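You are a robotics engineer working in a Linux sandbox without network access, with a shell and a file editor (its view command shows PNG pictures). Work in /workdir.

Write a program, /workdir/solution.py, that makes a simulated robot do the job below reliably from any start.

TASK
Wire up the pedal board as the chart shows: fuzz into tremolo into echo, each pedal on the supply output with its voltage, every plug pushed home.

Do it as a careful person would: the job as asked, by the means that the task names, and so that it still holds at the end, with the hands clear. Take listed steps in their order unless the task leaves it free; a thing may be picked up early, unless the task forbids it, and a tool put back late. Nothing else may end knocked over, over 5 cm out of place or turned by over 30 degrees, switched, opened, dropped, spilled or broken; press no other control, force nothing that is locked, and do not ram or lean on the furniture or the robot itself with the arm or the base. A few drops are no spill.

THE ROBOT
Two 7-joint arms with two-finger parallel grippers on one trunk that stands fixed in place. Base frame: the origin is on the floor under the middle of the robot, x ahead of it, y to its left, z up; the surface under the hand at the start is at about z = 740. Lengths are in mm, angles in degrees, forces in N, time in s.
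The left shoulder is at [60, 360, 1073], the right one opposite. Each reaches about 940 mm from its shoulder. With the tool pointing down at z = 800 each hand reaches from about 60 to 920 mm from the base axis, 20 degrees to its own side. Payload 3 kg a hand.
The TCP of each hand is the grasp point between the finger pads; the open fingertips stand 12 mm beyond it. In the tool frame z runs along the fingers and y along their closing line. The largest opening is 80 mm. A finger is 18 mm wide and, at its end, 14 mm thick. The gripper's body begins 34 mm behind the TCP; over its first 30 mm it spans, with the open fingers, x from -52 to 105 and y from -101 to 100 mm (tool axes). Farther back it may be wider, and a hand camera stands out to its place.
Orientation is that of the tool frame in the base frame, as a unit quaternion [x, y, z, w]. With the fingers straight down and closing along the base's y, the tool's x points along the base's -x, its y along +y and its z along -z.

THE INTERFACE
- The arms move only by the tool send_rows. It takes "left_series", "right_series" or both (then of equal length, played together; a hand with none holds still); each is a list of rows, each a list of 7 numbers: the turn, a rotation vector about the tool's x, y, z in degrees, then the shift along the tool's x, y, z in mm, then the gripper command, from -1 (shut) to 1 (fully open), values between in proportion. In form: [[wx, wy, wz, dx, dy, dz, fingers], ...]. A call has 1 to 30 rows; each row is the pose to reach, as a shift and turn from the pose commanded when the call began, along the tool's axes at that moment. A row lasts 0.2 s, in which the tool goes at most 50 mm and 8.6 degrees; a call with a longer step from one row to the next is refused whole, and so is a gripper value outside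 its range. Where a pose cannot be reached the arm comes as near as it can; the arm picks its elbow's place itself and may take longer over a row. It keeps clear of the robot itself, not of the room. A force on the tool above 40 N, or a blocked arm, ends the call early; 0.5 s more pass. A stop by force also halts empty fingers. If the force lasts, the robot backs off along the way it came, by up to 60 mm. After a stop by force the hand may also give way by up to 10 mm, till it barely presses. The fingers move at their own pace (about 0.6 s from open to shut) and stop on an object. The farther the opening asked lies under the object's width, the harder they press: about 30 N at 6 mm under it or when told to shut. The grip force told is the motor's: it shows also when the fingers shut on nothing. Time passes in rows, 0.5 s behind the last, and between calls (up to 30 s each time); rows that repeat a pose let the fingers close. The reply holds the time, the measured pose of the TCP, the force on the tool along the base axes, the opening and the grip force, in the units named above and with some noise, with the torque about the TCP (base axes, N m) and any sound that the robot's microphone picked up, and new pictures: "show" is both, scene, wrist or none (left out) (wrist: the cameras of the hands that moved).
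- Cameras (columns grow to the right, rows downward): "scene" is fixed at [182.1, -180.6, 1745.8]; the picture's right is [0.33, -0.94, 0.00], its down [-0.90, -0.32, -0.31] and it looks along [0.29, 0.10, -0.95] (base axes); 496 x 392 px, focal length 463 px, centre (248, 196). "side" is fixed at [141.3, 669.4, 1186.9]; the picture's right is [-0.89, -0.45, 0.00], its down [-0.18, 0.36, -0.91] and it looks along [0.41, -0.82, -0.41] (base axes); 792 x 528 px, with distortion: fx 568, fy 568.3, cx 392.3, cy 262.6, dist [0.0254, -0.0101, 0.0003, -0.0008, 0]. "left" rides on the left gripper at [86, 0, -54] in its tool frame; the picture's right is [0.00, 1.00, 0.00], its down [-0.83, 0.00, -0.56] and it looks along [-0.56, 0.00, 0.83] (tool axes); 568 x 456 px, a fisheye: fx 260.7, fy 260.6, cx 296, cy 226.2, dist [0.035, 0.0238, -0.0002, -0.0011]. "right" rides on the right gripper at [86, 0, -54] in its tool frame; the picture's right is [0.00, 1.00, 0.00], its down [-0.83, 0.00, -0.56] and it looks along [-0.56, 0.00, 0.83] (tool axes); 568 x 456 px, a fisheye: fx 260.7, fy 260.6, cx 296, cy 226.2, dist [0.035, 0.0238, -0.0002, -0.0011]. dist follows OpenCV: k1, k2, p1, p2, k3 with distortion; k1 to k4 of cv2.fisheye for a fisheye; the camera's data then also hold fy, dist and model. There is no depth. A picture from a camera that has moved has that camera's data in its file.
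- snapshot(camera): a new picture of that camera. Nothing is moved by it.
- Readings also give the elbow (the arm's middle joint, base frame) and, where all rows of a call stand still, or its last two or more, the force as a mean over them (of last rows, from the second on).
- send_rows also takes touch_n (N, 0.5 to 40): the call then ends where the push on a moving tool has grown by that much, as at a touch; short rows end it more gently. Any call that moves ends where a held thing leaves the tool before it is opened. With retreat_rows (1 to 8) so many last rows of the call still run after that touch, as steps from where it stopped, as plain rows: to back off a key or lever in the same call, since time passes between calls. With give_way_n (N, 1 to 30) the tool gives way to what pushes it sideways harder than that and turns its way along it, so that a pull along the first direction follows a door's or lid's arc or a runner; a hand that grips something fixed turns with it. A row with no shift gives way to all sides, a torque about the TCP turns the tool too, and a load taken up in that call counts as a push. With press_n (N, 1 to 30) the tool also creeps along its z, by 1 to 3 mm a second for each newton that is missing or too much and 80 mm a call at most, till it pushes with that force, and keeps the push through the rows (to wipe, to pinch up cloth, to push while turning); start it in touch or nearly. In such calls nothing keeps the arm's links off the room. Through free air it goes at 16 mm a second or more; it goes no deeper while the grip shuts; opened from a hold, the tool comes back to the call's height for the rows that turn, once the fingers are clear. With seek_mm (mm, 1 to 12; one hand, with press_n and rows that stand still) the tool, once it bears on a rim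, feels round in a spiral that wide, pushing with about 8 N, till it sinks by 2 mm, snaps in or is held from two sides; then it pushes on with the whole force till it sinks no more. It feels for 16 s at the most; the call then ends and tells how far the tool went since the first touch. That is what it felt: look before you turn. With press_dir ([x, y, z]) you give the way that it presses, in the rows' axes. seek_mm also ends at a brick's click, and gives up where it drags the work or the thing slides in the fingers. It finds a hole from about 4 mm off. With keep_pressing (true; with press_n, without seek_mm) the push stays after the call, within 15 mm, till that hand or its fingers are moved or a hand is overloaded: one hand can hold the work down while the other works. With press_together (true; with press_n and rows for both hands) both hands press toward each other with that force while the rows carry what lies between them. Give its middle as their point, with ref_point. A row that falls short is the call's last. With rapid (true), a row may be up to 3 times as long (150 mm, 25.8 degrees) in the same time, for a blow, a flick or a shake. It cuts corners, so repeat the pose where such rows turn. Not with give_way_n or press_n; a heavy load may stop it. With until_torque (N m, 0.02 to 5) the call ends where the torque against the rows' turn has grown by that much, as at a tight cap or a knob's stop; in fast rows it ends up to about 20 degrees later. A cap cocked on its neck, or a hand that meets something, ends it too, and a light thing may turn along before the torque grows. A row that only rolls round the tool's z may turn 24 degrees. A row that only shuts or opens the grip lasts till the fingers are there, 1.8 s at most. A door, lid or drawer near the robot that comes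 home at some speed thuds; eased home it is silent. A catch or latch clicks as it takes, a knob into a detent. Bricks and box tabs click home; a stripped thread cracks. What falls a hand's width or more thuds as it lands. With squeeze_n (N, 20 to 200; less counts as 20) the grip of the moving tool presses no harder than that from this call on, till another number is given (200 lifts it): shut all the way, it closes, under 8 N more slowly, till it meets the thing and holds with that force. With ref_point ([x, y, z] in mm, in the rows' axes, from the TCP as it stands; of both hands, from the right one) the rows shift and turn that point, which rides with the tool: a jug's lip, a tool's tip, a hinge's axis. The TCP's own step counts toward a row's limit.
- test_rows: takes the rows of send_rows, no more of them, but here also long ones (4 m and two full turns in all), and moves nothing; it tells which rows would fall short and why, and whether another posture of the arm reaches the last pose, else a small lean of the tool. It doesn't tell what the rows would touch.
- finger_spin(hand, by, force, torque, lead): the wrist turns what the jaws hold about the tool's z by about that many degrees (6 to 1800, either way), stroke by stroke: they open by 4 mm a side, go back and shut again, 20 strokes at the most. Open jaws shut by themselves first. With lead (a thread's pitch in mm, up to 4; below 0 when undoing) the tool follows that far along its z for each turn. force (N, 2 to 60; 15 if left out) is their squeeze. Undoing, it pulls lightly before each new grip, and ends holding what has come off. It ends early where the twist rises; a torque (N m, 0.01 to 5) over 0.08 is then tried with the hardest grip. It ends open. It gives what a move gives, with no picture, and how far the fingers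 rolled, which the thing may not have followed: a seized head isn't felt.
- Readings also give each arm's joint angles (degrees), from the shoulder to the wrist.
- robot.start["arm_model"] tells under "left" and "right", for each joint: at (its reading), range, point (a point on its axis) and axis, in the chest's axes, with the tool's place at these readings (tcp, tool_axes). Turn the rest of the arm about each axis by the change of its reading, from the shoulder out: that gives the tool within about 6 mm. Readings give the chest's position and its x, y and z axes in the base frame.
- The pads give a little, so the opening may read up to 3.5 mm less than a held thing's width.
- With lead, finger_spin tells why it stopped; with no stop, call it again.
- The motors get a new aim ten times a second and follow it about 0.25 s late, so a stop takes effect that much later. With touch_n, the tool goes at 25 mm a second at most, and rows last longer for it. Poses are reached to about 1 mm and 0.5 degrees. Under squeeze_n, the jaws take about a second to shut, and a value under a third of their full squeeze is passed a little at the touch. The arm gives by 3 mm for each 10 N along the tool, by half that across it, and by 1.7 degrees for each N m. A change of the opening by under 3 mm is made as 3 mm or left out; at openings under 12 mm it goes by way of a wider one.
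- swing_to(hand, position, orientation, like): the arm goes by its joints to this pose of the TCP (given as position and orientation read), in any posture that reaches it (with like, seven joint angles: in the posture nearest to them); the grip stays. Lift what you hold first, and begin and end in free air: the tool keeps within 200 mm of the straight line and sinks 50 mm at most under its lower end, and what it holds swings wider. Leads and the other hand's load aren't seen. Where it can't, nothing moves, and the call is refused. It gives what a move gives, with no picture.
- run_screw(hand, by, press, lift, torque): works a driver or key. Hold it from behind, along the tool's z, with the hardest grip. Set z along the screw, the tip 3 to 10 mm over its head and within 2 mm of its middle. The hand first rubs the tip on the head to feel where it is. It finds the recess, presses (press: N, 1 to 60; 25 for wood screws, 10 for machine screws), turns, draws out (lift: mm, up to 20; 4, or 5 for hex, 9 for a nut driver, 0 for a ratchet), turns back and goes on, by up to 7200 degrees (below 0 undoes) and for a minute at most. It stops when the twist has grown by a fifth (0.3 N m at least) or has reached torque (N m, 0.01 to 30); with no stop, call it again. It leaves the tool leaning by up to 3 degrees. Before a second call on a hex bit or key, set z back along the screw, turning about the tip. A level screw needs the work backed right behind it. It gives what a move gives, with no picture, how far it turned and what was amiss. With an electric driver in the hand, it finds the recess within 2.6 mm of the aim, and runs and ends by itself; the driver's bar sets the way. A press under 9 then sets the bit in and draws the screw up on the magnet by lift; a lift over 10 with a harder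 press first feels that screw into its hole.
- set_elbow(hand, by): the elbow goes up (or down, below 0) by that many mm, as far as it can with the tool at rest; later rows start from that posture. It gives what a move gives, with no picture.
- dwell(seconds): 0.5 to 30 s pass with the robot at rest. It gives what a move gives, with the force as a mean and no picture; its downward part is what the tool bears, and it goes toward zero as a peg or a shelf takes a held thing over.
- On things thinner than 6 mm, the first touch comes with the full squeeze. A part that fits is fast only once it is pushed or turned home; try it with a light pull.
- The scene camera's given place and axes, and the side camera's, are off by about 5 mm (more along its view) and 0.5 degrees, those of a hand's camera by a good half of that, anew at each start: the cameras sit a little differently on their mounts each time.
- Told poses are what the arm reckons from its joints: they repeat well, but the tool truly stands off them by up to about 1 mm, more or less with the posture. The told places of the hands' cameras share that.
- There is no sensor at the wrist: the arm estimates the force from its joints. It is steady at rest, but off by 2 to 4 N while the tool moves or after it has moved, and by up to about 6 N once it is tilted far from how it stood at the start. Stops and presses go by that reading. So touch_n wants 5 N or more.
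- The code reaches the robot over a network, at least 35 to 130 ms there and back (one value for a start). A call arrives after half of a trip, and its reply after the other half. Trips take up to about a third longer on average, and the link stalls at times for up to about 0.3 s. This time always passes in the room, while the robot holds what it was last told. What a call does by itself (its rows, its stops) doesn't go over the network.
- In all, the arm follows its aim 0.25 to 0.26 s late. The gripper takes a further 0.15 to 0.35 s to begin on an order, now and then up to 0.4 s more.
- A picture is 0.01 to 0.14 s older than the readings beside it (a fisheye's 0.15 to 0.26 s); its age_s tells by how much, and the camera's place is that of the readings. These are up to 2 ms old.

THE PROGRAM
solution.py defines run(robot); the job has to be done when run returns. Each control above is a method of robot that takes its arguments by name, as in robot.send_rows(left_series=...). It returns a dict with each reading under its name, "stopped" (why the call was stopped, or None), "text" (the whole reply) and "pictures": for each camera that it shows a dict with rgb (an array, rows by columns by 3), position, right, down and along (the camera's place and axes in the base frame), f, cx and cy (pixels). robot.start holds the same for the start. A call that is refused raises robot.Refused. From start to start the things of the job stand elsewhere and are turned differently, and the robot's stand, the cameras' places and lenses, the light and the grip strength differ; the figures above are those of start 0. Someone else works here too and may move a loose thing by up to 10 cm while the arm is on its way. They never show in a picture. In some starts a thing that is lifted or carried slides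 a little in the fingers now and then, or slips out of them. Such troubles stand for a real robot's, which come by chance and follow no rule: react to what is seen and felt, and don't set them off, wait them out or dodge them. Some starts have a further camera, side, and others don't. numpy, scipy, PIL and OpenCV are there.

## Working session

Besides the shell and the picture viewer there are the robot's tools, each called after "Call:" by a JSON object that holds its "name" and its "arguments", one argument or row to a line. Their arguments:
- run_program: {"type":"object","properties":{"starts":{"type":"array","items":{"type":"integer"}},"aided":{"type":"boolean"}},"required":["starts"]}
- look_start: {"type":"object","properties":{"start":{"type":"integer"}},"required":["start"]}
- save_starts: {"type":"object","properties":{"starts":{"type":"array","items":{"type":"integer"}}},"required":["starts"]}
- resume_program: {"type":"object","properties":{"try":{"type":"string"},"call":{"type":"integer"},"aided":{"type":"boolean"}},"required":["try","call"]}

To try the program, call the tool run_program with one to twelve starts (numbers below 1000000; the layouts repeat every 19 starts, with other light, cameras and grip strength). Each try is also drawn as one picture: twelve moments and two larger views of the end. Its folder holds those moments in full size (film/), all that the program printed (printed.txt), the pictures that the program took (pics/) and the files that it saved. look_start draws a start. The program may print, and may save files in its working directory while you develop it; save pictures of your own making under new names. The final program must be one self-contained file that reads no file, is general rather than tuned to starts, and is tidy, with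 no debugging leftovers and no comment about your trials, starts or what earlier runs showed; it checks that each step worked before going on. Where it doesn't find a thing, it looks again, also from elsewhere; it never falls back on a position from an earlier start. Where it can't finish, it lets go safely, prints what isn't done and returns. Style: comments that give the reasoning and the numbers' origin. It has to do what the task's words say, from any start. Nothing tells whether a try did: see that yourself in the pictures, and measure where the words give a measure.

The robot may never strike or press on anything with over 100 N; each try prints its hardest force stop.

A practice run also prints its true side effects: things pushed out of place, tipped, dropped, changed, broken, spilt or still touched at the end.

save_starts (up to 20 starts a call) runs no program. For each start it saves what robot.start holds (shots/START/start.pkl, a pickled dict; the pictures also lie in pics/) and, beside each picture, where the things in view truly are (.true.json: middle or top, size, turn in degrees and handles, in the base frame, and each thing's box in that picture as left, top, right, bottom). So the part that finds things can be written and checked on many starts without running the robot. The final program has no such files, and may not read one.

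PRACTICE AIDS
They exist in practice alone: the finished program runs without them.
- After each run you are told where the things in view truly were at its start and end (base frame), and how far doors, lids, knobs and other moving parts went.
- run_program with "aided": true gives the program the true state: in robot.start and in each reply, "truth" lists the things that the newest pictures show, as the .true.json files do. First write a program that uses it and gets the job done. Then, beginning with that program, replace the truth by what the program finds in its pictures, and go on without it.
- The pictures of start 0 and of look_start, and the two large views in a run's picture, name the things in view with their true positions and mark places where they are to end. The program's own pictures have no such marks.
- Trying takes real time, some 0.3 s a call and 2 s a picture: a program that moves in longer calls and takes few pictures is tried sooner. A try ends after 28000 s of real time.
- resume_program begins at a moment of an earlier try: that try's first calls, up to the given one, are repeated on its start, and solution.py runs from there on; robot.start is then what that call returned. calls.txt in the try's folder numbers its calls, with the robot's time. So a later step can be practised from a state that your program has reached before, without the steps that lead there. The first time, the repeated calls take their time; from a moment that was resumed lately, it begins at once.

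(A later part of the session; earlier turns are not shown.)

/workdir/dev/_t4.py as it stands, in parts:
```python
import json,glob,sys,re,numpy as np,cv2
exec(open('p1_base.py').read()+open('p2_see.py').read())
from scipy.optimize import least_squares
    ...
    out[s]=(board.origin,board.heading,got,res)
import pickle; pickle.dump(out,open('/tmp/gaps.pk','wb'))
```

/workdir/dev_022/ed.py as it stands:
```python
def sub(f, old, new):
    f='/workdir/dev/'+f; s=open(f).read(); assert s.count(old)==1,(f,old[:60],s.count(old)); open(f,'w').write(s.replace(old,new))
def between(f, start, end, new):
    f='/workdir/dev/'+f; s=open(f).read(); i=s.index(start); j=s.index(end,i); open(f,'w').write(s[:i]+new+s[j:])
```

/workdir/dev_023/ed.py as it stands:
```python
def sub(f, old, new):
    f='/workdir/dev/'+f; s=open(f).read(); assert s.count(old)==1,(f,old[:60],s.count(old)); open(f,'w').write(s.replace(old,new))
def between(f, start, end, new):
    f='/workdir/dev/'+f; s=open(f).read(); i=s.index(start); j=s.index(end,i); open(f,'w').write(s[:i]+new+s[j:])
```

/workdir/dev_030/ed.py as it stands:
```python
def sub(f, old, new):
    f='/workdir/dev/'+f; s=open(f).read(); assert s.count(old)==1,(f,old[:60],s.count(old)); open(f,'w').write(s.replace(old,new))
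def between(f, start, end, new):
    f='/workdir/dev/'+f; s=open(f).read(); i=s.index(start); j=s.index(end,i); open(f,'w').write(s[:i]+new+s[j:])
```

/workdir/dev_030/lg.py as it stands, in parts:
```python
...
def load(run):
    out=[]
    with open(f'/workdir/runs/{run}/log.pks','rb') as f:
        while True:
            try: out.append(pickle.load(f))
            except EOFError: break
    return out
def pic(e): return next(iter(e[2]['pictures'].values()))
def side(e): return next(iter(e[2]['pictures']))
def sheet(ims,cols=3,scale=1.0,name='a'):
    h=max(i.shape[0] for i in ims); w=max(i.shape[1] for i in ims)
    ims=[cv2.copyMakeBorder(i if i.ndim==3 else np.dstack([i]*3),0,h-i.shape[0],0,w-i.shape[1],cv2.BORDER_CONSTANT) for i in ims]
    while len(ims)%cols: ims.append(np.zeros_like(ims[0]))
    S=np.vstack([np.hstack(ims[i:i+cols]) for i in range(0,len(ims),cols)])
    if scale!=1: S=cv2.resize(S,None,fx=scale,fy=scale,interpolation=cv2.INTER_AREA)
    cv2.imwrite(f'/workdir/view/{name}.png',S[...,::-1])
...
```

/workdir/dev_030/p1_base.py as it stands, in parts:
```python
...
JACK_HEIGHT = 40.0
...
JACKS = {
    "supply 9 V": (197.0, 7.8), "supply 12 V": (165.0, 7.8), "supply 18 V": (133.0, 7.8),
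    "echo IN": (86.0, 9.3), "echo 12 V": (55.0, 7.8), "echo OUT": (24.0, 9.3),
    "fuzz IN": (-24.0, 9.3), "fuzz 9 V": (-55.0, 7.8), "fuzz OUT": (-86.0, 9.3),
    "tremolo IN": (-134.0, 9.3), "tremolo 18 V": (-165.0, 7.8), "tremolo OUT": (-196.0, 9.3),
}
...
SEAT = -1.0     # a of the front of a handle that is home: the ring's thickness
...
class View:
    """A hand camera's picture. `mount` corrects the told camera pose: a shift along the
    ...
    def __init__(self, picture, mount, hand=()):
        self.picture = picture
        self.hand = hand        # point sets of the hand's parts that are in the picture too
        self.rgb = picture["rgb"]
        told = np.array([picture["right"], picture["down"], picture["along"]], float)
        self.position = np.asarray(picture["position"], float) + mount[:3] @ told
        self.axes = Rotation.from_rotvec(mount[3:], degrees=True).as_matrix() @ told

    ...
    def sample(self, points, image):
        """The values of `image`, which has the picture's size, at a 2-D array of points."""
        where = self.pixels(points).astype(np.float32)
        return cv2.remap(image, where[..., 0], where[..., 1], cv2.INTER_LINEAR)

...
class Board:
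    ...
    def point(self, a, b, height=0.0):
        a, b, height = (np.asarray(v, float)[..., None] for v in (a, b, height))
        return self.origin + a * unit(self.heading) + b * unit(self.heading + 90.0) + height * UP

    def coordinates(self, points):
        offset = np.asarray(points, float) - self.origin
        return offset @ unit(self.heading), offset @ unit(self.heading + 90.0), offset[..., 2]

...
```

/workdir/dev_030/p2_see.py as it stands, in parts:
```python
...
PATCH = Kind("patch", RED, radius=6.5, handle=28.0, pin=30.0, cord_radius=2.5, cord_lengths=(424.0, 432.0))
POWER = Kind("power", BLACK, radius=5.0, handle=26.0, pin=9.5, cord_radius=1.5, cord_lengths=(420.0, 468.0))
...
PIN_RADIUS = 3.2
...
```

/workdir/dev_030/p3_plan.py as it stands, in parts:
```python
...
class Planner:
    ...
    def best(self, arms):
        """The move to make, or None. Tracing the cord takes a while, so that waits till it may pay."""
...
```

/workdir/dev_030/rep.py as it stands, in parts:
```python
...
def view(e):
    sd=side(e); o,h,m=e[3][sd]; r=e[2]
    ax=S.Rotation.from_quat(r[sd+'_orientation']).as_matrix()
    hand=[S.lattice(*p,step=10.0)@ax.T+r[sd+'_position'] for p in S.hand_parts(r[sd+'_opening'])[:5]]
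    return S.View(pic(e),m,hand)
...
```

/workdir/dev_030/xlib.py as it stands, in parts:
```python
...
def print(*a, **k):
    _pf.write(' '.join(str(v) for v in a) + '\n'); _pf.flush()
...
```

```bash
cd /workdir/dev; cat > _t5.py <<'EOF'
import json,glob,sys,re,numpy as np,cv2,pickle
exec(open('p1_base.py').read()+open('p2_see.py').read())
from lg import sheet
def picture(f):
    p=json.load(open(f)); p=p.get('camera',p); p['rgb']=cv2.imread(f[:-4]+'png')[...,::-1].copy(); return p
o,h,_,_=pickle.load(open('/tmp/gaps.pk','rb'))['1003']; board=Board(o,h)
fs=sorted(glob.glob('/workdir/runs/032_start1003/pics/*t.json'),key=lambda f:int(f.split('/')[-1].split('_')[0]))
ims=[]
for fn in fs:
    p=picture(fn); a,b,z=board.coordinates(p['position'])
    if not(abs(b+110)<50 and a>-170): continue
    v=View(p,np.zeros(6)); A=np.arange(15,-50,-.25); B=np.arange(-70,-150,-.25)
    im=v.sample(board.point(A[:,None],B[None],40.),v.rgb).copy()
    cv2.putText(im,'%s a%d b%d'%(fn.split('/')[-1][:5],a,b),(2,250),0,.5,(255,255,255),1); ims.append(im)
print(len(ims)); ims=ims[::max(1,len(ims)//20)][:19]+ims[-1:]
sheet(ims,5)
EOF
python3 _t5.py
```

```text
26
```

View /workdir/view/a.png

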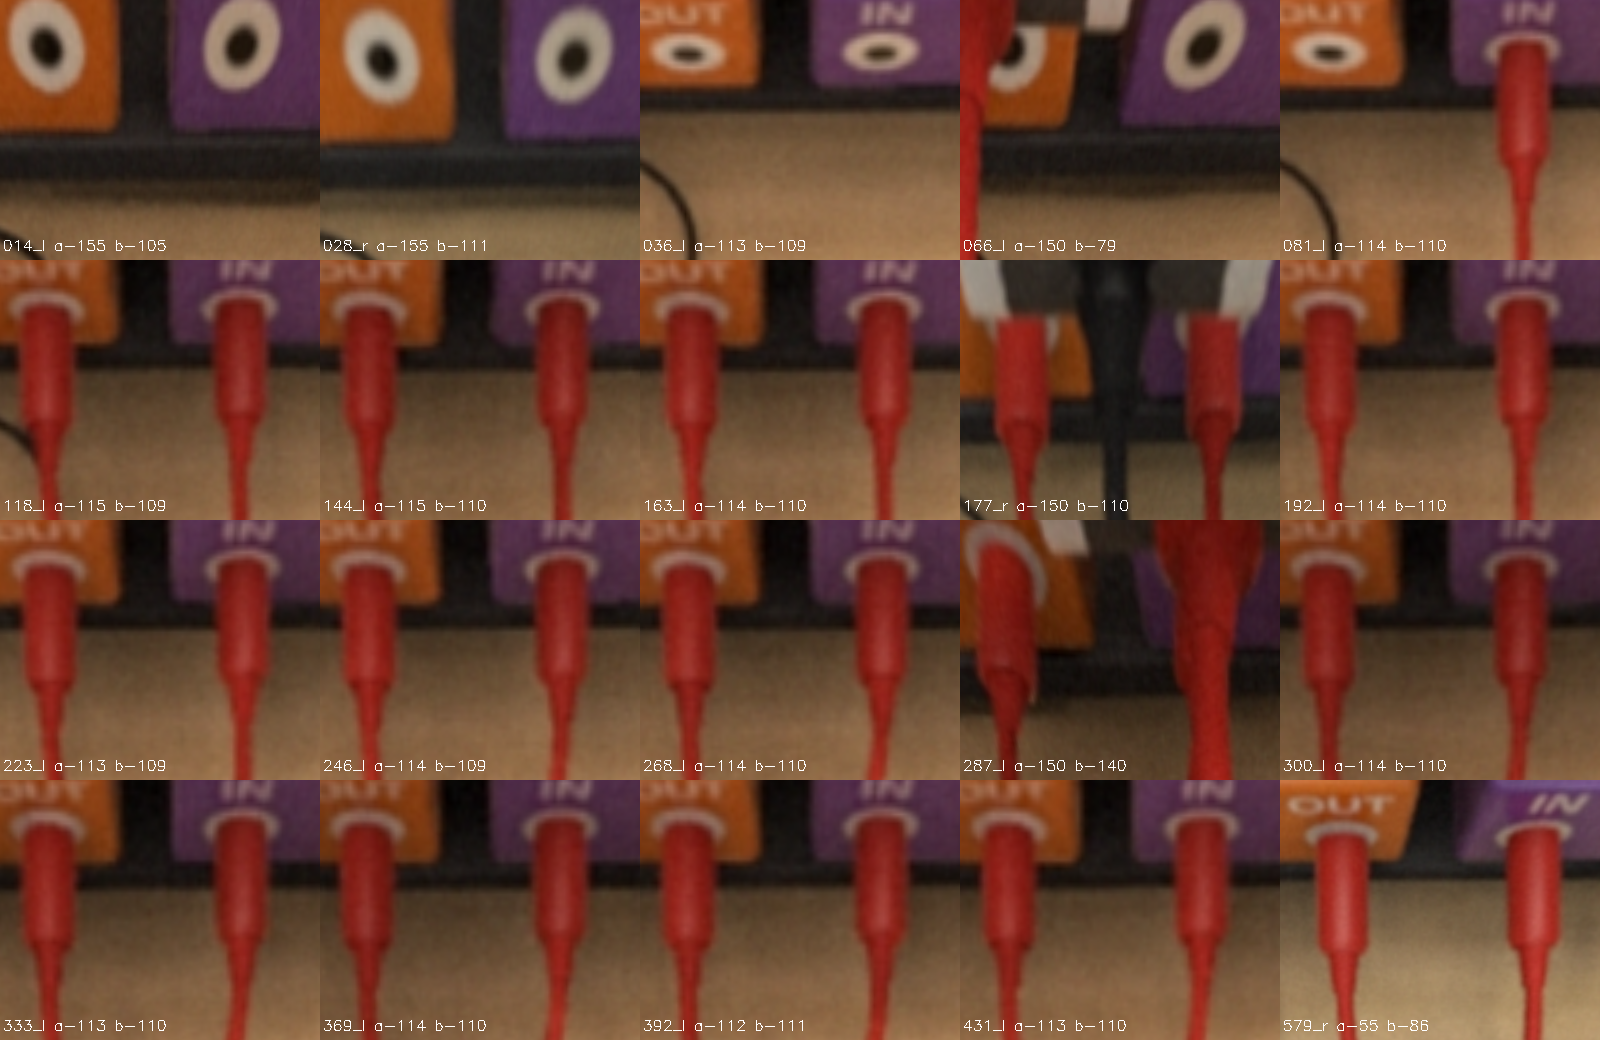

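```bash
cd /workdir/dev; cat > _t3.py <<'EOF'
import re,glob,collections,numpy as np
rows=collections.defaultdict(list)
for f in sorted(glob.glob('/workdir/runs/02[239]_*/out.txt')+glob.glob('/workdir/runs/03[01]_*/out.txt')):
    T=open(f).read()
    blks=re.split(r'\n  MOVE ',T)[1:]
    for k,blk in enumerate(blks):
        h=blk.split('\n')[0]
        if 'plug in' not in h or 'no snap' in blk or 'seek depth' not in blk: continue
        jack=re.search(r'-> (.*) cost',h).group(1)
        p=re.findall(r'push ([\d.]+) ([-\d.]+) F \[ *([-\d.]+)',re.split('INSPECT|SURVEY',blk)[0])
        if not p: continue
        later=re.findall(r'INSPECT '+jack+r' ([-\d.]+) ([\d.]+)','\n'.join(blks[k:]))
        g=float(later[0][0]) if later and float(later[0][1])>.87 else np.nan
        rows['V' in jack].append((float(p[-1][1]),float(p[-1][2]),len(p),g))
for k,R in rows.items():
    R=np.array(R); print('power' if k else 'patch',len(R))
    for lo,hi in zip([-9,-2,-1.5,-1,-.5,0,.5,1,1.5,3],[-2,-1.5,-1,-.5,0,.5,1,1.5,3,99]):
        s=R[(R[:,0]>=lo)&(R[:,0]<hi)]
        if len(s): g=s[:,3][~np.isnan(s[:,3])]; print(' ',lo,hi,len(s),'F %.1f'%s[:,1].mean(),'gap seen med %.2f sd %.2f'%(np.median(g),g.std()) if len(g) else '', np.sort(g)[-4:])
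EOF
python3 _t3.py
```

```text
patch 165
  -9 -2 6 F -13.2 gap seen med 1.00 sd 0.00 [1.]
  -2 -1.5 3 F -13.6 gap seen med -0.15 sd 0.65 [-0.8  0.5]
  -1.5 -1 4 F -14.2 gap seen med 0.15 sd 0.35 [-0.2  0.5]
  -1 -0.5 7 F -11.9 gap seen med 0.20 sd 0.00 [0.2 0.2]
  -0.5 0 14 F -13.6 gap seen med 0.10 sd 0.10 [0.  0.2]
  0 0.5 22 F -14.3 gap seen med -0.50 sd 1.15 [-0.5  0.   0.   2.8]
  0.5 1 22 F -13.6 gap seen med -0.25 sd 0.61 [-0.5  0.   0.2  1.2]
  1 1.5 25 F -14.7 gap seen med -0.10 sd 0.62 [0.  0.  0.5 1. ]
  1.5 3 53 F -14.7 gap seen med -0.35 sd 0.46 [0.  0.2 0.5 0.5]
  3 99 9 F -15.2 gap seen med -0.30 sd 0.50 [-0.8  0.2]
power 226
  -9 -2 18 F -13.4 gap seen med 0.20 sd 0.54 [0.5 0.5 0.8 1.5]
  -2 -1.5 11 F -13.4 gap seen med 0.00 sd 0.40 [0.  0.2 0.5 1. ]
  -1.5 -1 16 F -14.0 gap seen med 0.20 sd 0.37 [0.2 0.5 0.8 0.8]
  -1 -0.5 30 F -13.6 gap seen med 0.10 sd 0.52 [1.  1.  1.2 1.5]
  -0.5 0 29 F -13.4 gap seen med 0.10 sd 0.71 [0.8 1.  1.2 3.2]
  0 0.5 33 F -13.5 gap seen med 0.20 sd 0.67 [1.  1.  1.8 2.5]
  0.5 1 35 F -13.4 gap seen med 0.20 sd 0.43 [0.5 0.8 1.  1.2]
  1 1.5 21 F -13.7 gap seen med 0.20 sd 0.55 [0.5 0.8 1.5 1.8]
  1.5 3 20 F -13.3 gap seen med 0.20 sd 0.43 [0.2 0.2 0.8 1.2]
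  3 99 13 F -10.9 gap seen med -0.20 sd 0.77 [-1.8 -0.2 -0.2  0.2]
```

```bash
cd /workdir/dev; cat > _d.py <<'EOF'
import glob,re,pickle,numpy as np
from lg import *
out=[]
for d in sorted(glob.glob('/workdir/runs/02[239]_*')+glob.glob('/workdir/runs/03[01]_*')):
    run=d.split('/')[-1]
    try: L=[e for e in load(run) if e[0]=='in']
    except Exception as x: print(run,x); continue
    I=re.findall(r'INSPECT (\w+ (?:\d+ V|IN|OUT)) (None|[-\d.]+ [\d.]+)',open(d+'/out.txt').read())
    if len(I)!=len(L): print(run,len(I),len(L)); continue
    for k,(e,(j,g)) in enumerate(zip(L,I)):
        nxt=[i for i in range(k+1,len(I)) if I[i][0]==j]
        last=not nxt or (nxt==[k+1] and L[k+1][1]-e[1]<=2)
        out.append(dict(run=run,jack=j,old=None if g=='None' else tuple(map(float,g.split())),pic=pic(e),ex=e[3].get(side(e)),last=last,n=e[1]))
pickle.dump(out,open('/tmp/insp.pk','wb')); print(len(out),sum(o['last'] for o in out))
EOF
python3 _d.py
cat > _g.py <<'EOF'
import pickle,sys,time,numpy as np,cv2
exec(open('p1_base.py').read()+open('p2_see.py').read())
def fine(view,board,jack,kind,sigma=0.7,show=False):
    middle,R=JACKS[jack]; step=0.4
    a_cam,b_cam,h_cam=board.coordinates(view.position)
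    s,t=-a_cam/(h_cam-JACK_HEIGHT),(middle-b_cam)/(h_cam-JACK_HEIGHT)
    A,B=np.meshgrid(np.arange(-6.0,4.9,step),np.arange(-11.2,11.3,step),indexing='ij')
    def model(face,side,gap):
        h=(A-face)/s; across=B-side-t*h
        ring=np.clip(0.5+(R-np.hypot(h,across))*s/step,0,1)
        hs=np.linspace(-kind.radius,kind.radius,27)[:,None,None]
        inside=np.minimum(kind.radius-np.hypot(hs,B-side-t*hs),face-gap+s*hs-A).max(0)
        plug=np.clip(0.5+inside/step,0,1)
        return np.stack([ndimage.gaussian_filter(m,sigma/step,mode='nearest').ravel() for m in (plug,ring*(1-plug),np.ones_like(A))],1)
    rgb=view.rgb.astype(np.float32)
    def miss(p,full=False):
        seen=view.sample(board.point(A+p[0],middle+B+p[1],JACK_HEIGHT),rgb).reshape(-1,3)
        M=model(0,0,p[2]); fit=M@np.linalg.lstsq(M,seen,rcond=None)[0]
        if full: return seen,fit
        return ((fit-seen)/seen.std()).ravel()
    from scipy.optimize import minimize
    f=lambda p:np.mean(miss(p)**2)
    p0=min(([fa,0,0.5] for fa in np.arange(-4,3.1,1.0)),key=f)
    r=minimize(f,p0,method='Nelder-Mead',options=dict(initial_simplex=np.vstack([p0,p0+np.eye(3)]),xatol=.05,fatol=1e-3))
    if show: return r.x,r.fun,[m.reshape(*A.shape,3)[::-1,::-1] for m in miss(r.x,True)]
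    return r.x,r.fun
if __name__=='__main__':
    D=pickle.load(open('/tmp/insp.pk','rb')); t=time.time(); res=[]
    for o in D:
        org,h,m=o['ex']; board=Board(org,h); v=View(o['pic'],m); kind=POWER if 'V' in o['jack'] else PATCH
        x,f,ims=fine(v,board,o['jack'],kind,show=True)
        res.append((x,f,abs(board.coordinates(v.position)[1]-JACKS[o['jack']][0]),ims))
    print(time.time()-t); pickle.dump(res,open('/tmp/fine.pk','wb'))
    for k in ('V','N'):
      for aside in (False,True):
        S=[(r[0][2],r[1],o['old'][0]) for o,r in zip(D,res) if o['last'] and o['old'] and ('V' in o['jack'])==(k=='V') and (r[2]>20)==aside]
        S=np.array(S); print(k,aside,len(S),'new',np.percentile(S[:,0],[2,10,25,50,75,90,98]).round(2),'old',np.percentile(S[:,2],[2,10,25,50,75,90,98]).round(1),'fit',np.percentile(S[:,1],[10,50,90,98]).round(2))
EOF
python3 _g.py
```

```text
022_start93 11 12
694 458
34.36055660247803
V False 238 new [-0.18 -0.08  0.03  0.11  0.19  0.42  1.08] old [-1.9 -0.2  0.   0.2  0.8  1.5  2.9] fit [0.06 0.15 0.22 0.29]
V True 26 new [-1.2  -0.21  0.    0.13  0.3   0.58  4.08] old [-2.4 -1.   0.5  1.1  2.5  3.4  4.2] fit [0.09 0.16 0.36 0.48]
N False 157 new [-0.12 -0.07  0.09  0.22  0.31  0.49  0.93] old [-1.  -0.8 -0.5  0.   0.5  1.2  4. ] fit [0.06 0.09 0.13 0.15]
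N True 15 new [-0.34 -0.15  0.06  0.2   0.51  0.68  0.71] old [-2.1 -0.2  0.   0.2  1.   4.8  9.6] fit [0.08 0.12 0.15 0.18]
```

```bash
cd /workdir/dev; cat > _h.py <<'EOF'
import pickle,json,numpy as np,cv2
from _g import *
from lg import sheet
D=pickle.load(open('/tmp/insp.pk','rb')); res=pickle.load(open('/tmp/fine.pk','rb'))
ims=[]
def tile(i2,txt):
    im=np.vstack([cv2.resize(np.clip(m,0,255).astype(np.uint8),None,fx=3,fy=3,interpolation=cv2.INTER_CUBIC) for m in i2]+[np.zeros((32,171,3),np.uint8)])
    for k,t in enumerate(txt): cv2.putText(im,t,(1,180+14*k),0,.4,(255,255,0),1)
    return im
def picture(f):
    p=json.load(open(f)); p=p.get('camera',p); p['rgb']=cv2.imread(f[:-4]+'png')[...,::-1].copy(); return p
G=pickle.load(open('/tmp/gaps.pk','rb'))
for s,(o,h,got,rs) in G.items():
    line=[]
    for j,(g,fn) in got.items():
        x,f,i2=fine(View(picture(fn),np.zeros(6)),Board(o,h),j,POWER if 'V' in j else PATCH,show=True)
        line.append('%.1f/%.1f'%(x[2],-rs[j]))
        if -rs[j]>1: ims.append(tile(i2,[s+' '+j,'new %.1f true %.1f'%(x[2],-rs[j])]))
    print(s,*line)
sel=[(o,r) for o,r in zip(D,res) if o['old'] and r[2]<20 and (r[0][2]>0.7 or r[0][2]<-.5)]
sel.sort(key=lambda z:z[1][0][2]); print(len(sel))
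for o,r in sel[:43]: ims.append(tile(r[3],[o['run'][2:3]+o['run'][9:]+' '+o['jack']+' L'*o['last'],'n%.1f o%.1f f%.2f %.1f'%(r[0][2],o['old'][0],r[1],r[0][0])]))
sheet(ims,9)
EOF
python3 _h.py
```

```text
1000 -3.6/0.2 0.2/-0.0 0.2/-0.5 0.1/0.1 0.4/0.0 0.3/-0.0 -3.4/0.5 0.2/-0.2 0.2/-0.1 0.3/0.1
1001 -0.1/-0.0 0.0/-0.4 -0.1/0.1 0.0/0.3 0.2/-0.0 0.1/0.3 0.4/-0.2 0.2/0.6 0.1/-0.3 0.2/-0.1
1002 0.5/-0.4 0.2/0.0 3.4/0.5 0.4/0.1 0.1/-0.4 0.3/-0.0 0.1/0.1 0.1/0.0 0.0/0.0
1003 0.2/-0.5 0.2/-0.4 0.2/0.5 1.4/1.8 0.5/-0.1 0.1/0.2 -3.3/0.1 -0.5/-0.1 -0.5/-0.5 -0.1/0.0
1004 -3.2/0.3 0.1/0.1 0.1/-0.2 0.1/-0.1 0.1/-0.2 -0.0/0.4 -3.3/-0.0 -0.1/-0.4 -0.0/-0.1 -0.1/0.3
1005 0.0/0.3 0.1/-0.7 0.6/1.1 0.2/-0.3 0.2/-0.2 0.1/0.2 0.3/-0.0 0.2/0.2 0.2/-0.4 0.2/0.1
1006 0.2/0.3 0.3/0.2 0.4/-0.2 0.5/-0.2 0.5/-0.3 0.2/0.2 0.3/-0.1 0.1/0.4 0.1/-0.3 0.1/0.1
1007 -0.2/-0.2 -0.1/0.2 0.2/0.4 0.2/0.0 0.4/-0.5 0.2/-0.2 0.3/0.0 0.4/0.3 0.2/0.1 0.1/-0.2
1008 0.3/0.2 -1.0/0.0 4.9/0.6 1.5/0.6
1009 0.4/0.3 0.2/-0.2 0.2/-0.2 0.3/0.2 0.2/-0.4 0.1/0.3 0.3/0.4 0.2/-0.4 0.0/0.1 0.1/-0.2
1010 0.0/-0.1 0.1/0.1 0.3/0.2 4.2/0.2 0.3/-0.5 0.1/-0.2 0.1/-0.2 0.1/0.4 0.1/0.1 0.0/-0.1
1011 -0.0/-0.3 -0.2/0.1 0.0/0.1 0.2/-0.1 0.3/0.1 -0.0/0.3 0.6/0.3 0.0/-0.1 0.1/-0.5 0.1/-0.0
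37
```

View /workdir/view/a.png

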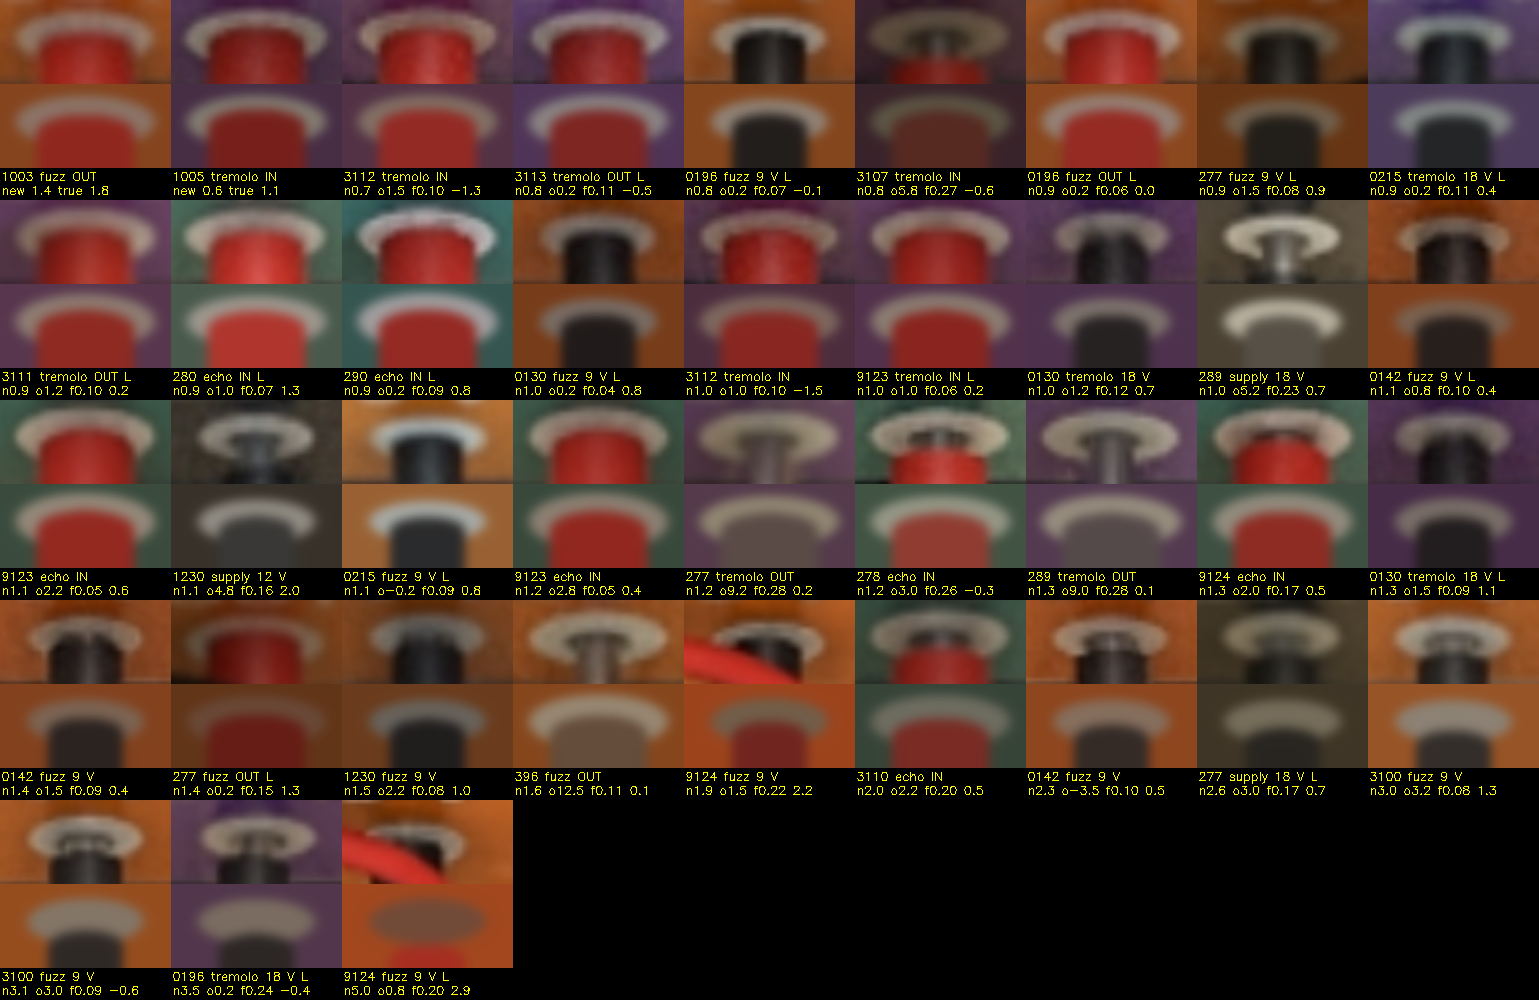

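```bash
cd /workdir/dev; cp p2_see.py /tmp/p2_old.py; cat >> p2_see.py <<'EOF'


def small_gap(view, board, jack, kind):
    """The gap between the handle of a plug that is nearly home and the ring of its jack, to about
    0.2 mm. It is the gap for which a drawing of handle, pin and ring explains most of the picture,
    at the place and in the colours that fit best."""
    step, (middle, ring_radius) = 0.25, JACKS[jack]
    a, b = np.mgrid[-11.0:10.0:step, -14.0:14.0:step]
    patch = view.sample(board.point(a, middle + b, JACK_HEIGHT), view.rgb.astype(np.float32))
    a, b = a[20:-20, 12:-12], b[20:-20, 12:-12]
    windows = np.lib.stride_tricks.sliding_window_view(patch, a.shape, (0, 1)).reshape(-1, 3, a.size)
    windows = windows - windows.mean(2, keepdims=True)
    windows /= np.linalg.norm(windows, axis=(1, 2), keepdims=True) + 1e-6
    # Where the line of sight through each cell passes at other heights than the jack's.
    camera_a, camera_b, camera_height = board.coordinates(view.position)
    rises = np.arange(-ring_radius, ring_radius, step)[:, None, None]
    part = rises / (camera_height - JACK_HEIGHT)
    along, off_axis = a + part * camera_a, np.hypot(b + part * (camera_b - middle), rises)

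    def cylinder(radius, back, front):
        inside = np.minimum(radius - off_axis, np.minimum(along - back, front - along))
        return np.clip(0.5 + inside.max(0) / step, 0.0, 1.0)

    pin, ring = cylinder(PIN_RADIUS, -kind.pin, 0.0), cylinder(ring_radius, 0.0, -SEAT)
    gaps, scores = np.arange(-0.6, 4.5, 0.2), []
    for gap in gaps:
        handle = cylinder(kind.radius, -kind.handle, -gap)
        # Each part counts with those that lie before it, and is blurred by 0.7 mm like the picture.
        layers = np.maximum.accumulate([handle, pin, ring])
        layers = ndimage.gaussian_filter(layers, (0.0, 0.7 / step, 0.7 / step), mode="nearest").reshape(3, -1)
        basis = orth((layers - layers.mean(1, keepdims=True)).T).astype(np.float32)
        scores.append(((windows @ basis) ** 2).sum((1, 2)).max())
    return gaps[np.argmax(scores)], max(scores)
EOF
python3 - <<'EOF'
from ed import *
sub('p1_base.py','from scipy.optimize import','from scipy.linalg import orth\nfrom scipy.optimize import')
EOF
cat > _g2.py <<'EOF'
import pickle,sys,time,json,numpy as np,cv2
exec(open('p1_base.py').read()+open('p2_see.py').read())
D=pickle.load(open('/tmp/insp.pk','rb')); F=pickle.load(open('/tmp/fine.pk','rb')); t=time.time(); res=[]
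for o in D:
    org,h,m=o['ex']; res.append(small_gap(View(o['pic'],m),Board(org,h),o['jack'],POWER if 'V' in o['jack'] else PATCH))
print(time.time()-t); pickle.dump(res,open('/tmp/fine2.pk','wb'))
for k in ('V','N'):
  for aside in (False,True):
    S=np.array([r for o,r,f in zip(D,res,F) if o['last'] and o['old'] and ('V' in o['jack'])==(k=='V') and (f[2]>20)==aside])
    u,c=np.unique(S[:,0].round(1),return_counts=True); print(k,aside,len(S),dict(zip(u.tolist(),c.tolist())),'fit',np.percentile(S[:,1],[2,10,50,90]).round(2))
print([(o['run'][2:3]+o['run'][9:],o['jack'],round(float(r[0]),1),round(float(f[0][2]),1),o['old'][0],round(float(r[1]),2)) for o,r,f in zip(D,res,F) if o['old'] and abs(r[0]-f[0][2])>.6][:40])
EOF
python3 _g2.py
```

```text
140.07429718971252
V False 238 {-0.6: 81, -0.4: 87, -0.2: 34, 0.0: 22, 0.2: 4, 0.4: 1, 0.6: 3, 0.8: 1, 1.0: 1, 1.2: 1, 2.2: 1, 2.8: 1, 3.6: 1} fit [0.65 0.71 0.81 0.88]
V True 26 {-0.6: 8, -0.4: 8, -0.2: 3, 0.0: 2, 0.2: 1, 0.4: 1, 1.2: 1, 2.0: 1, 4.2: 1} fit [0.44 0.6  0.79 0.87]
N False 157 {-0.6: 26, -0.4: 52, -0.2: 46, 0.0: 17, 0.2: 9, 0.4: 2, 0.6: 4, 4.4: 1} fit [0.51 0.63 0.78 0.87]
N True 15 {-0.6: 2, -0.4: 7, 0.0: 2, 0.4: 3, 4.4: 1} fit [0.49 0.61 0.7  0.82]
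[('276', 'supply 9 V', -0.6, 0.1, 0.5, 0.78), ('277', 'tremolo OUT', 3.4, 1.2, 9.2, 0.7), ('277', 'tremolo OUT', 3.8, 1.5, 9.5, 0.7), ('277', 'fuzz OUT', 0.0, 1.4, 0.2, 0.38), ('278', 'echo IN', 3.0, 1.2, 3.0, 0.76), ('278', 'fuzz OUT', -0.6, 0.2, 0.8, 0.49), ('278', 'echo IN', -0.6, 0.1, -0.5, 0.79), ('280', 'tremolo OUT', -0.6, 0.2, 0.8, 0.76), ('280', 'echo 12 V', -0.6, 0.0, 0.8, 0.81), ('280', 'supply 18 V', -0.6, 0.1, 0.5, 0.79), ('280', 'supply 12 V', -0.6, 0.0, 0.5, 0.8), ('282', 'tremolo IN', -0.4, 0.2, -0.5, 0.8), ('282', 'fuzz 9 V', -0.4, 0.2, -1.5, 0.8), ('283', 'supply 18 V', -0.6, 0.2, 0.2, 0.69), ('283', 'supply 12 V', -0.6, 0.1, 1.2, 0.66), ('285', 'echo IN', -0.4, 0.3, 1.8, 0.87), ('286', 'echo IN', -0.4, 0.2, -0.5, 0.82), ('286', 'supply 18 V', -0.6, 0.2, 0.2, 0.77), ('286', 'supply 12 V', -0.2, 0.5, 0.5, 0.75), ('286', 'supply 9 V', -0.6, 0.1, 0.2, 0.76), ('289', 'supply 18 V', 4.4, 1.0, 5.2, 0.74), ('289', 'supply 18 V', 4.4, 0.9, 5.5, 0.8), ('289', 'tremolo OUT', 4.0, 1.3, 9.0, 0.71), ('289', 'tremolo OUT', 3.2, 0.8, 9.2, 0.6), ('289', 'echo 12 V', -0.6, 0.0, 0.2, 0.79), ('289', 'supply 9 V', -0.6, 0.1, 0.0, 0.77), ('290', 'fuzz 9 V', -0.4, 0.2, 0.5, 0.88), ('291', 'tremolo OUT', -0.4, 0.3, 0.8, 0.75), ('291', 'supply 18 V', -0.2, 0.6, 0.8, 0.79), ('291', 'supply 9 V', -0.6, 0.2, 0.0, 0.81), ('3100', 'tremolo 18 V', -0.6, 0.0, 1.0, 0.83), ('3100', 'echo 12 V', -0.6, 0.0, 0.0, 0.81), ('3100', 'supply 18 V', -0.6, 0.1, 1.2, 0.82), ('3100', 'supply 12 V', -0.6, 0.1, -0.8, 0.82), ('3100', 'supply 9 V', -0.6, 0.1, 1.8, 0.76), ('3101', 'tremolo 18 V', -0.6, 0.0, 0.8, 0.69), ('3101', 'supply 18 V', -0.6, 0.1, 0.8, 0.7), ('3101', 'supply 12 V', -0.6, 0.0, -0.2, 0.78), ('3103', 'supply 18 V', -0.6, 0.1, 0.0, 0.81), ('3107', 'tremolo IN', 4.4, 0.8, 5.8, 0.73)]
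```

```bash
cd /workdir/dev; cat > _e.py <<'EOF'
from ed import *
s=open('p2_see.py').read(); i=s.index('    # Where the line of sight through each cell')
open('p2_see.py','w').write(s[:i]+'''    # The line of sight through each cell, a small part of the way to the camera and beyond the cell.
    camera_a, camera_b, camera_height = board.coordinates(view.position)
    part = np.linspace(-0.07, 0.07, 141)[:, None, None]
    along = a + part * camera_a
    off_axis = np.hypot(b + part * (camera_b - middle), part * (camera_height - JACK_HEIGHT))
    ring = ((off_axis < ring_radius) & (abs(along) < 0.05)).any(0)
    pin = ((off_axis < PIN_RADIUS) & (along < 0.0)).any(0)
    gaps, scores = np.arange(-0.5, 4.6, step), []
    for gap in gaps:
        handle = ((off_axis < kind.radius) & (along < -gap)).any(0)
        layers = np.array([handle, handle | pin, handle | pin | ring], np.float32)
        # The lens blurs by about 0.7 mm.
        layers = ndimage.gaussian_filter(layers, (0.0, 0.7 / step, 0.7 / step), mode="nearest").reshape(3, -1)
        basis = orth((layers - layers.mean(1, keepdims=True)).T)
        scores.append(((windows.reshape(-1, a.size) @ basis) ** 2).reshape(len(windows), -1).sum(1).max())
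    return gaps[np.argmax(scores)], max(scores)
''')
EOF
python3 _e.py; sed -i 's/r\[0\]-f\[0\]\[2\])>.6\]\[:40\]/r[0]-f[0][2])>.6][:50]/; s/S\[:,0\].round(1)/S[:,0].round(2)/' _g2.py; python3 _g2.py
```

```text
104.7619891166687
V False 238 {-0.25: 8, 0.0: 86, 0.25: 105, 0.5: 24, 0.75: 6, 1.0: 4, 1.25: 1, 1.75: 1, 2.5: 1, 3.75: 1, 4.0: 1} fit [0.68 0.76 0.84 0.91]
V True 26 {-0.25: 3, 0.0: 9, 0.25: 6, 0.5: 5, 1.5: 1, 2.0: 1, 4.25: 1} fit [0.45 0.6  0.83 0.9 ]
N False 157 {0.0: 31, 0.25: 71, 0.5: 40, 0.75: 9, 1.0: 5, 1.5: 1} fit [0.56 0.68 0.82 0.89]
N True 15 {0.0: 5, 0.25: 4, 0.5: 3, 0.75: 3} fit [0.52 0.63 0.73 0.85]
[('277', 'tremolo OUT', 3.8, 1.2, 9.2, 0.73), ('277', 'tremolo OUT', 4.2, 1.5, 9.5, 0.73), ('277', 'fuzz OUT', 0.8, 1.4, 0.2, 0.41), ('277', 'supply 18 V', 3.8, 2.6, 3.0, 0.88), ('278', 'echo IN', 3.5, 1.2, 3.0, 0.8), ('289', 'supply 18 V', 4.5, 1.0, 5.2, 0.79), ('289', 'supply 18 V', 4.5, 0.9, 5.5, 0.85), ('289', 'tremolo OUT', 4.5, 1.3, 9.0, 0.76), ('289', 'tremolo OUT', 4.0, 0.8, 9.2, 0.67), ('3107', 'tremolo IN', 4.5, 0.8, 5.8, 0.73), ('3107', 'tremolo IN', 4.5, -2.6, 4.2, 0.69), ('3110', 'echo IN', 3.2, 2.0, 2.2, 0.83), ('3110', 'echo IN', 3.5, 1.3, 2.5, 0.87), ('396', 'fuzz OUT', 4.5, 1.6, 12.5, 0.82), ('396', 'fuzz OUT', 4.5, 1.5, 9.5, 0.77), ('9124', 'echo IN', 2.2, 1.3, 2.0, 0.81), ('9124', 'echo IN', 2.2, 1.2, 2.0, 0.86), ('9124', 'fuzz 9 V', 4.5, 1.9, 1.5, 0.5), ('9124', 'fuzz 9 V', 4.0, 5.8, -3.5, 0.38), ('9124', 'fuzz 9 V', 2.5, 5.0, 0.8, 0.35), ('0142', 'fuzz 9 V', 3.0, 2.3, -3.5, 0.81), ('0142', 'supply 12 V', 4.2, -2.0, 0.5, 0.37), ('0142', 'supply 18 V', 2.0, 7.1, 2.8, 0.54), ('1230', 'supply 12 V', 4.5, 1.1, 4.8, 0.89), ('1230', 'supply 12 V', 4.5, 1.2, 5.2, 0.86)]
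```

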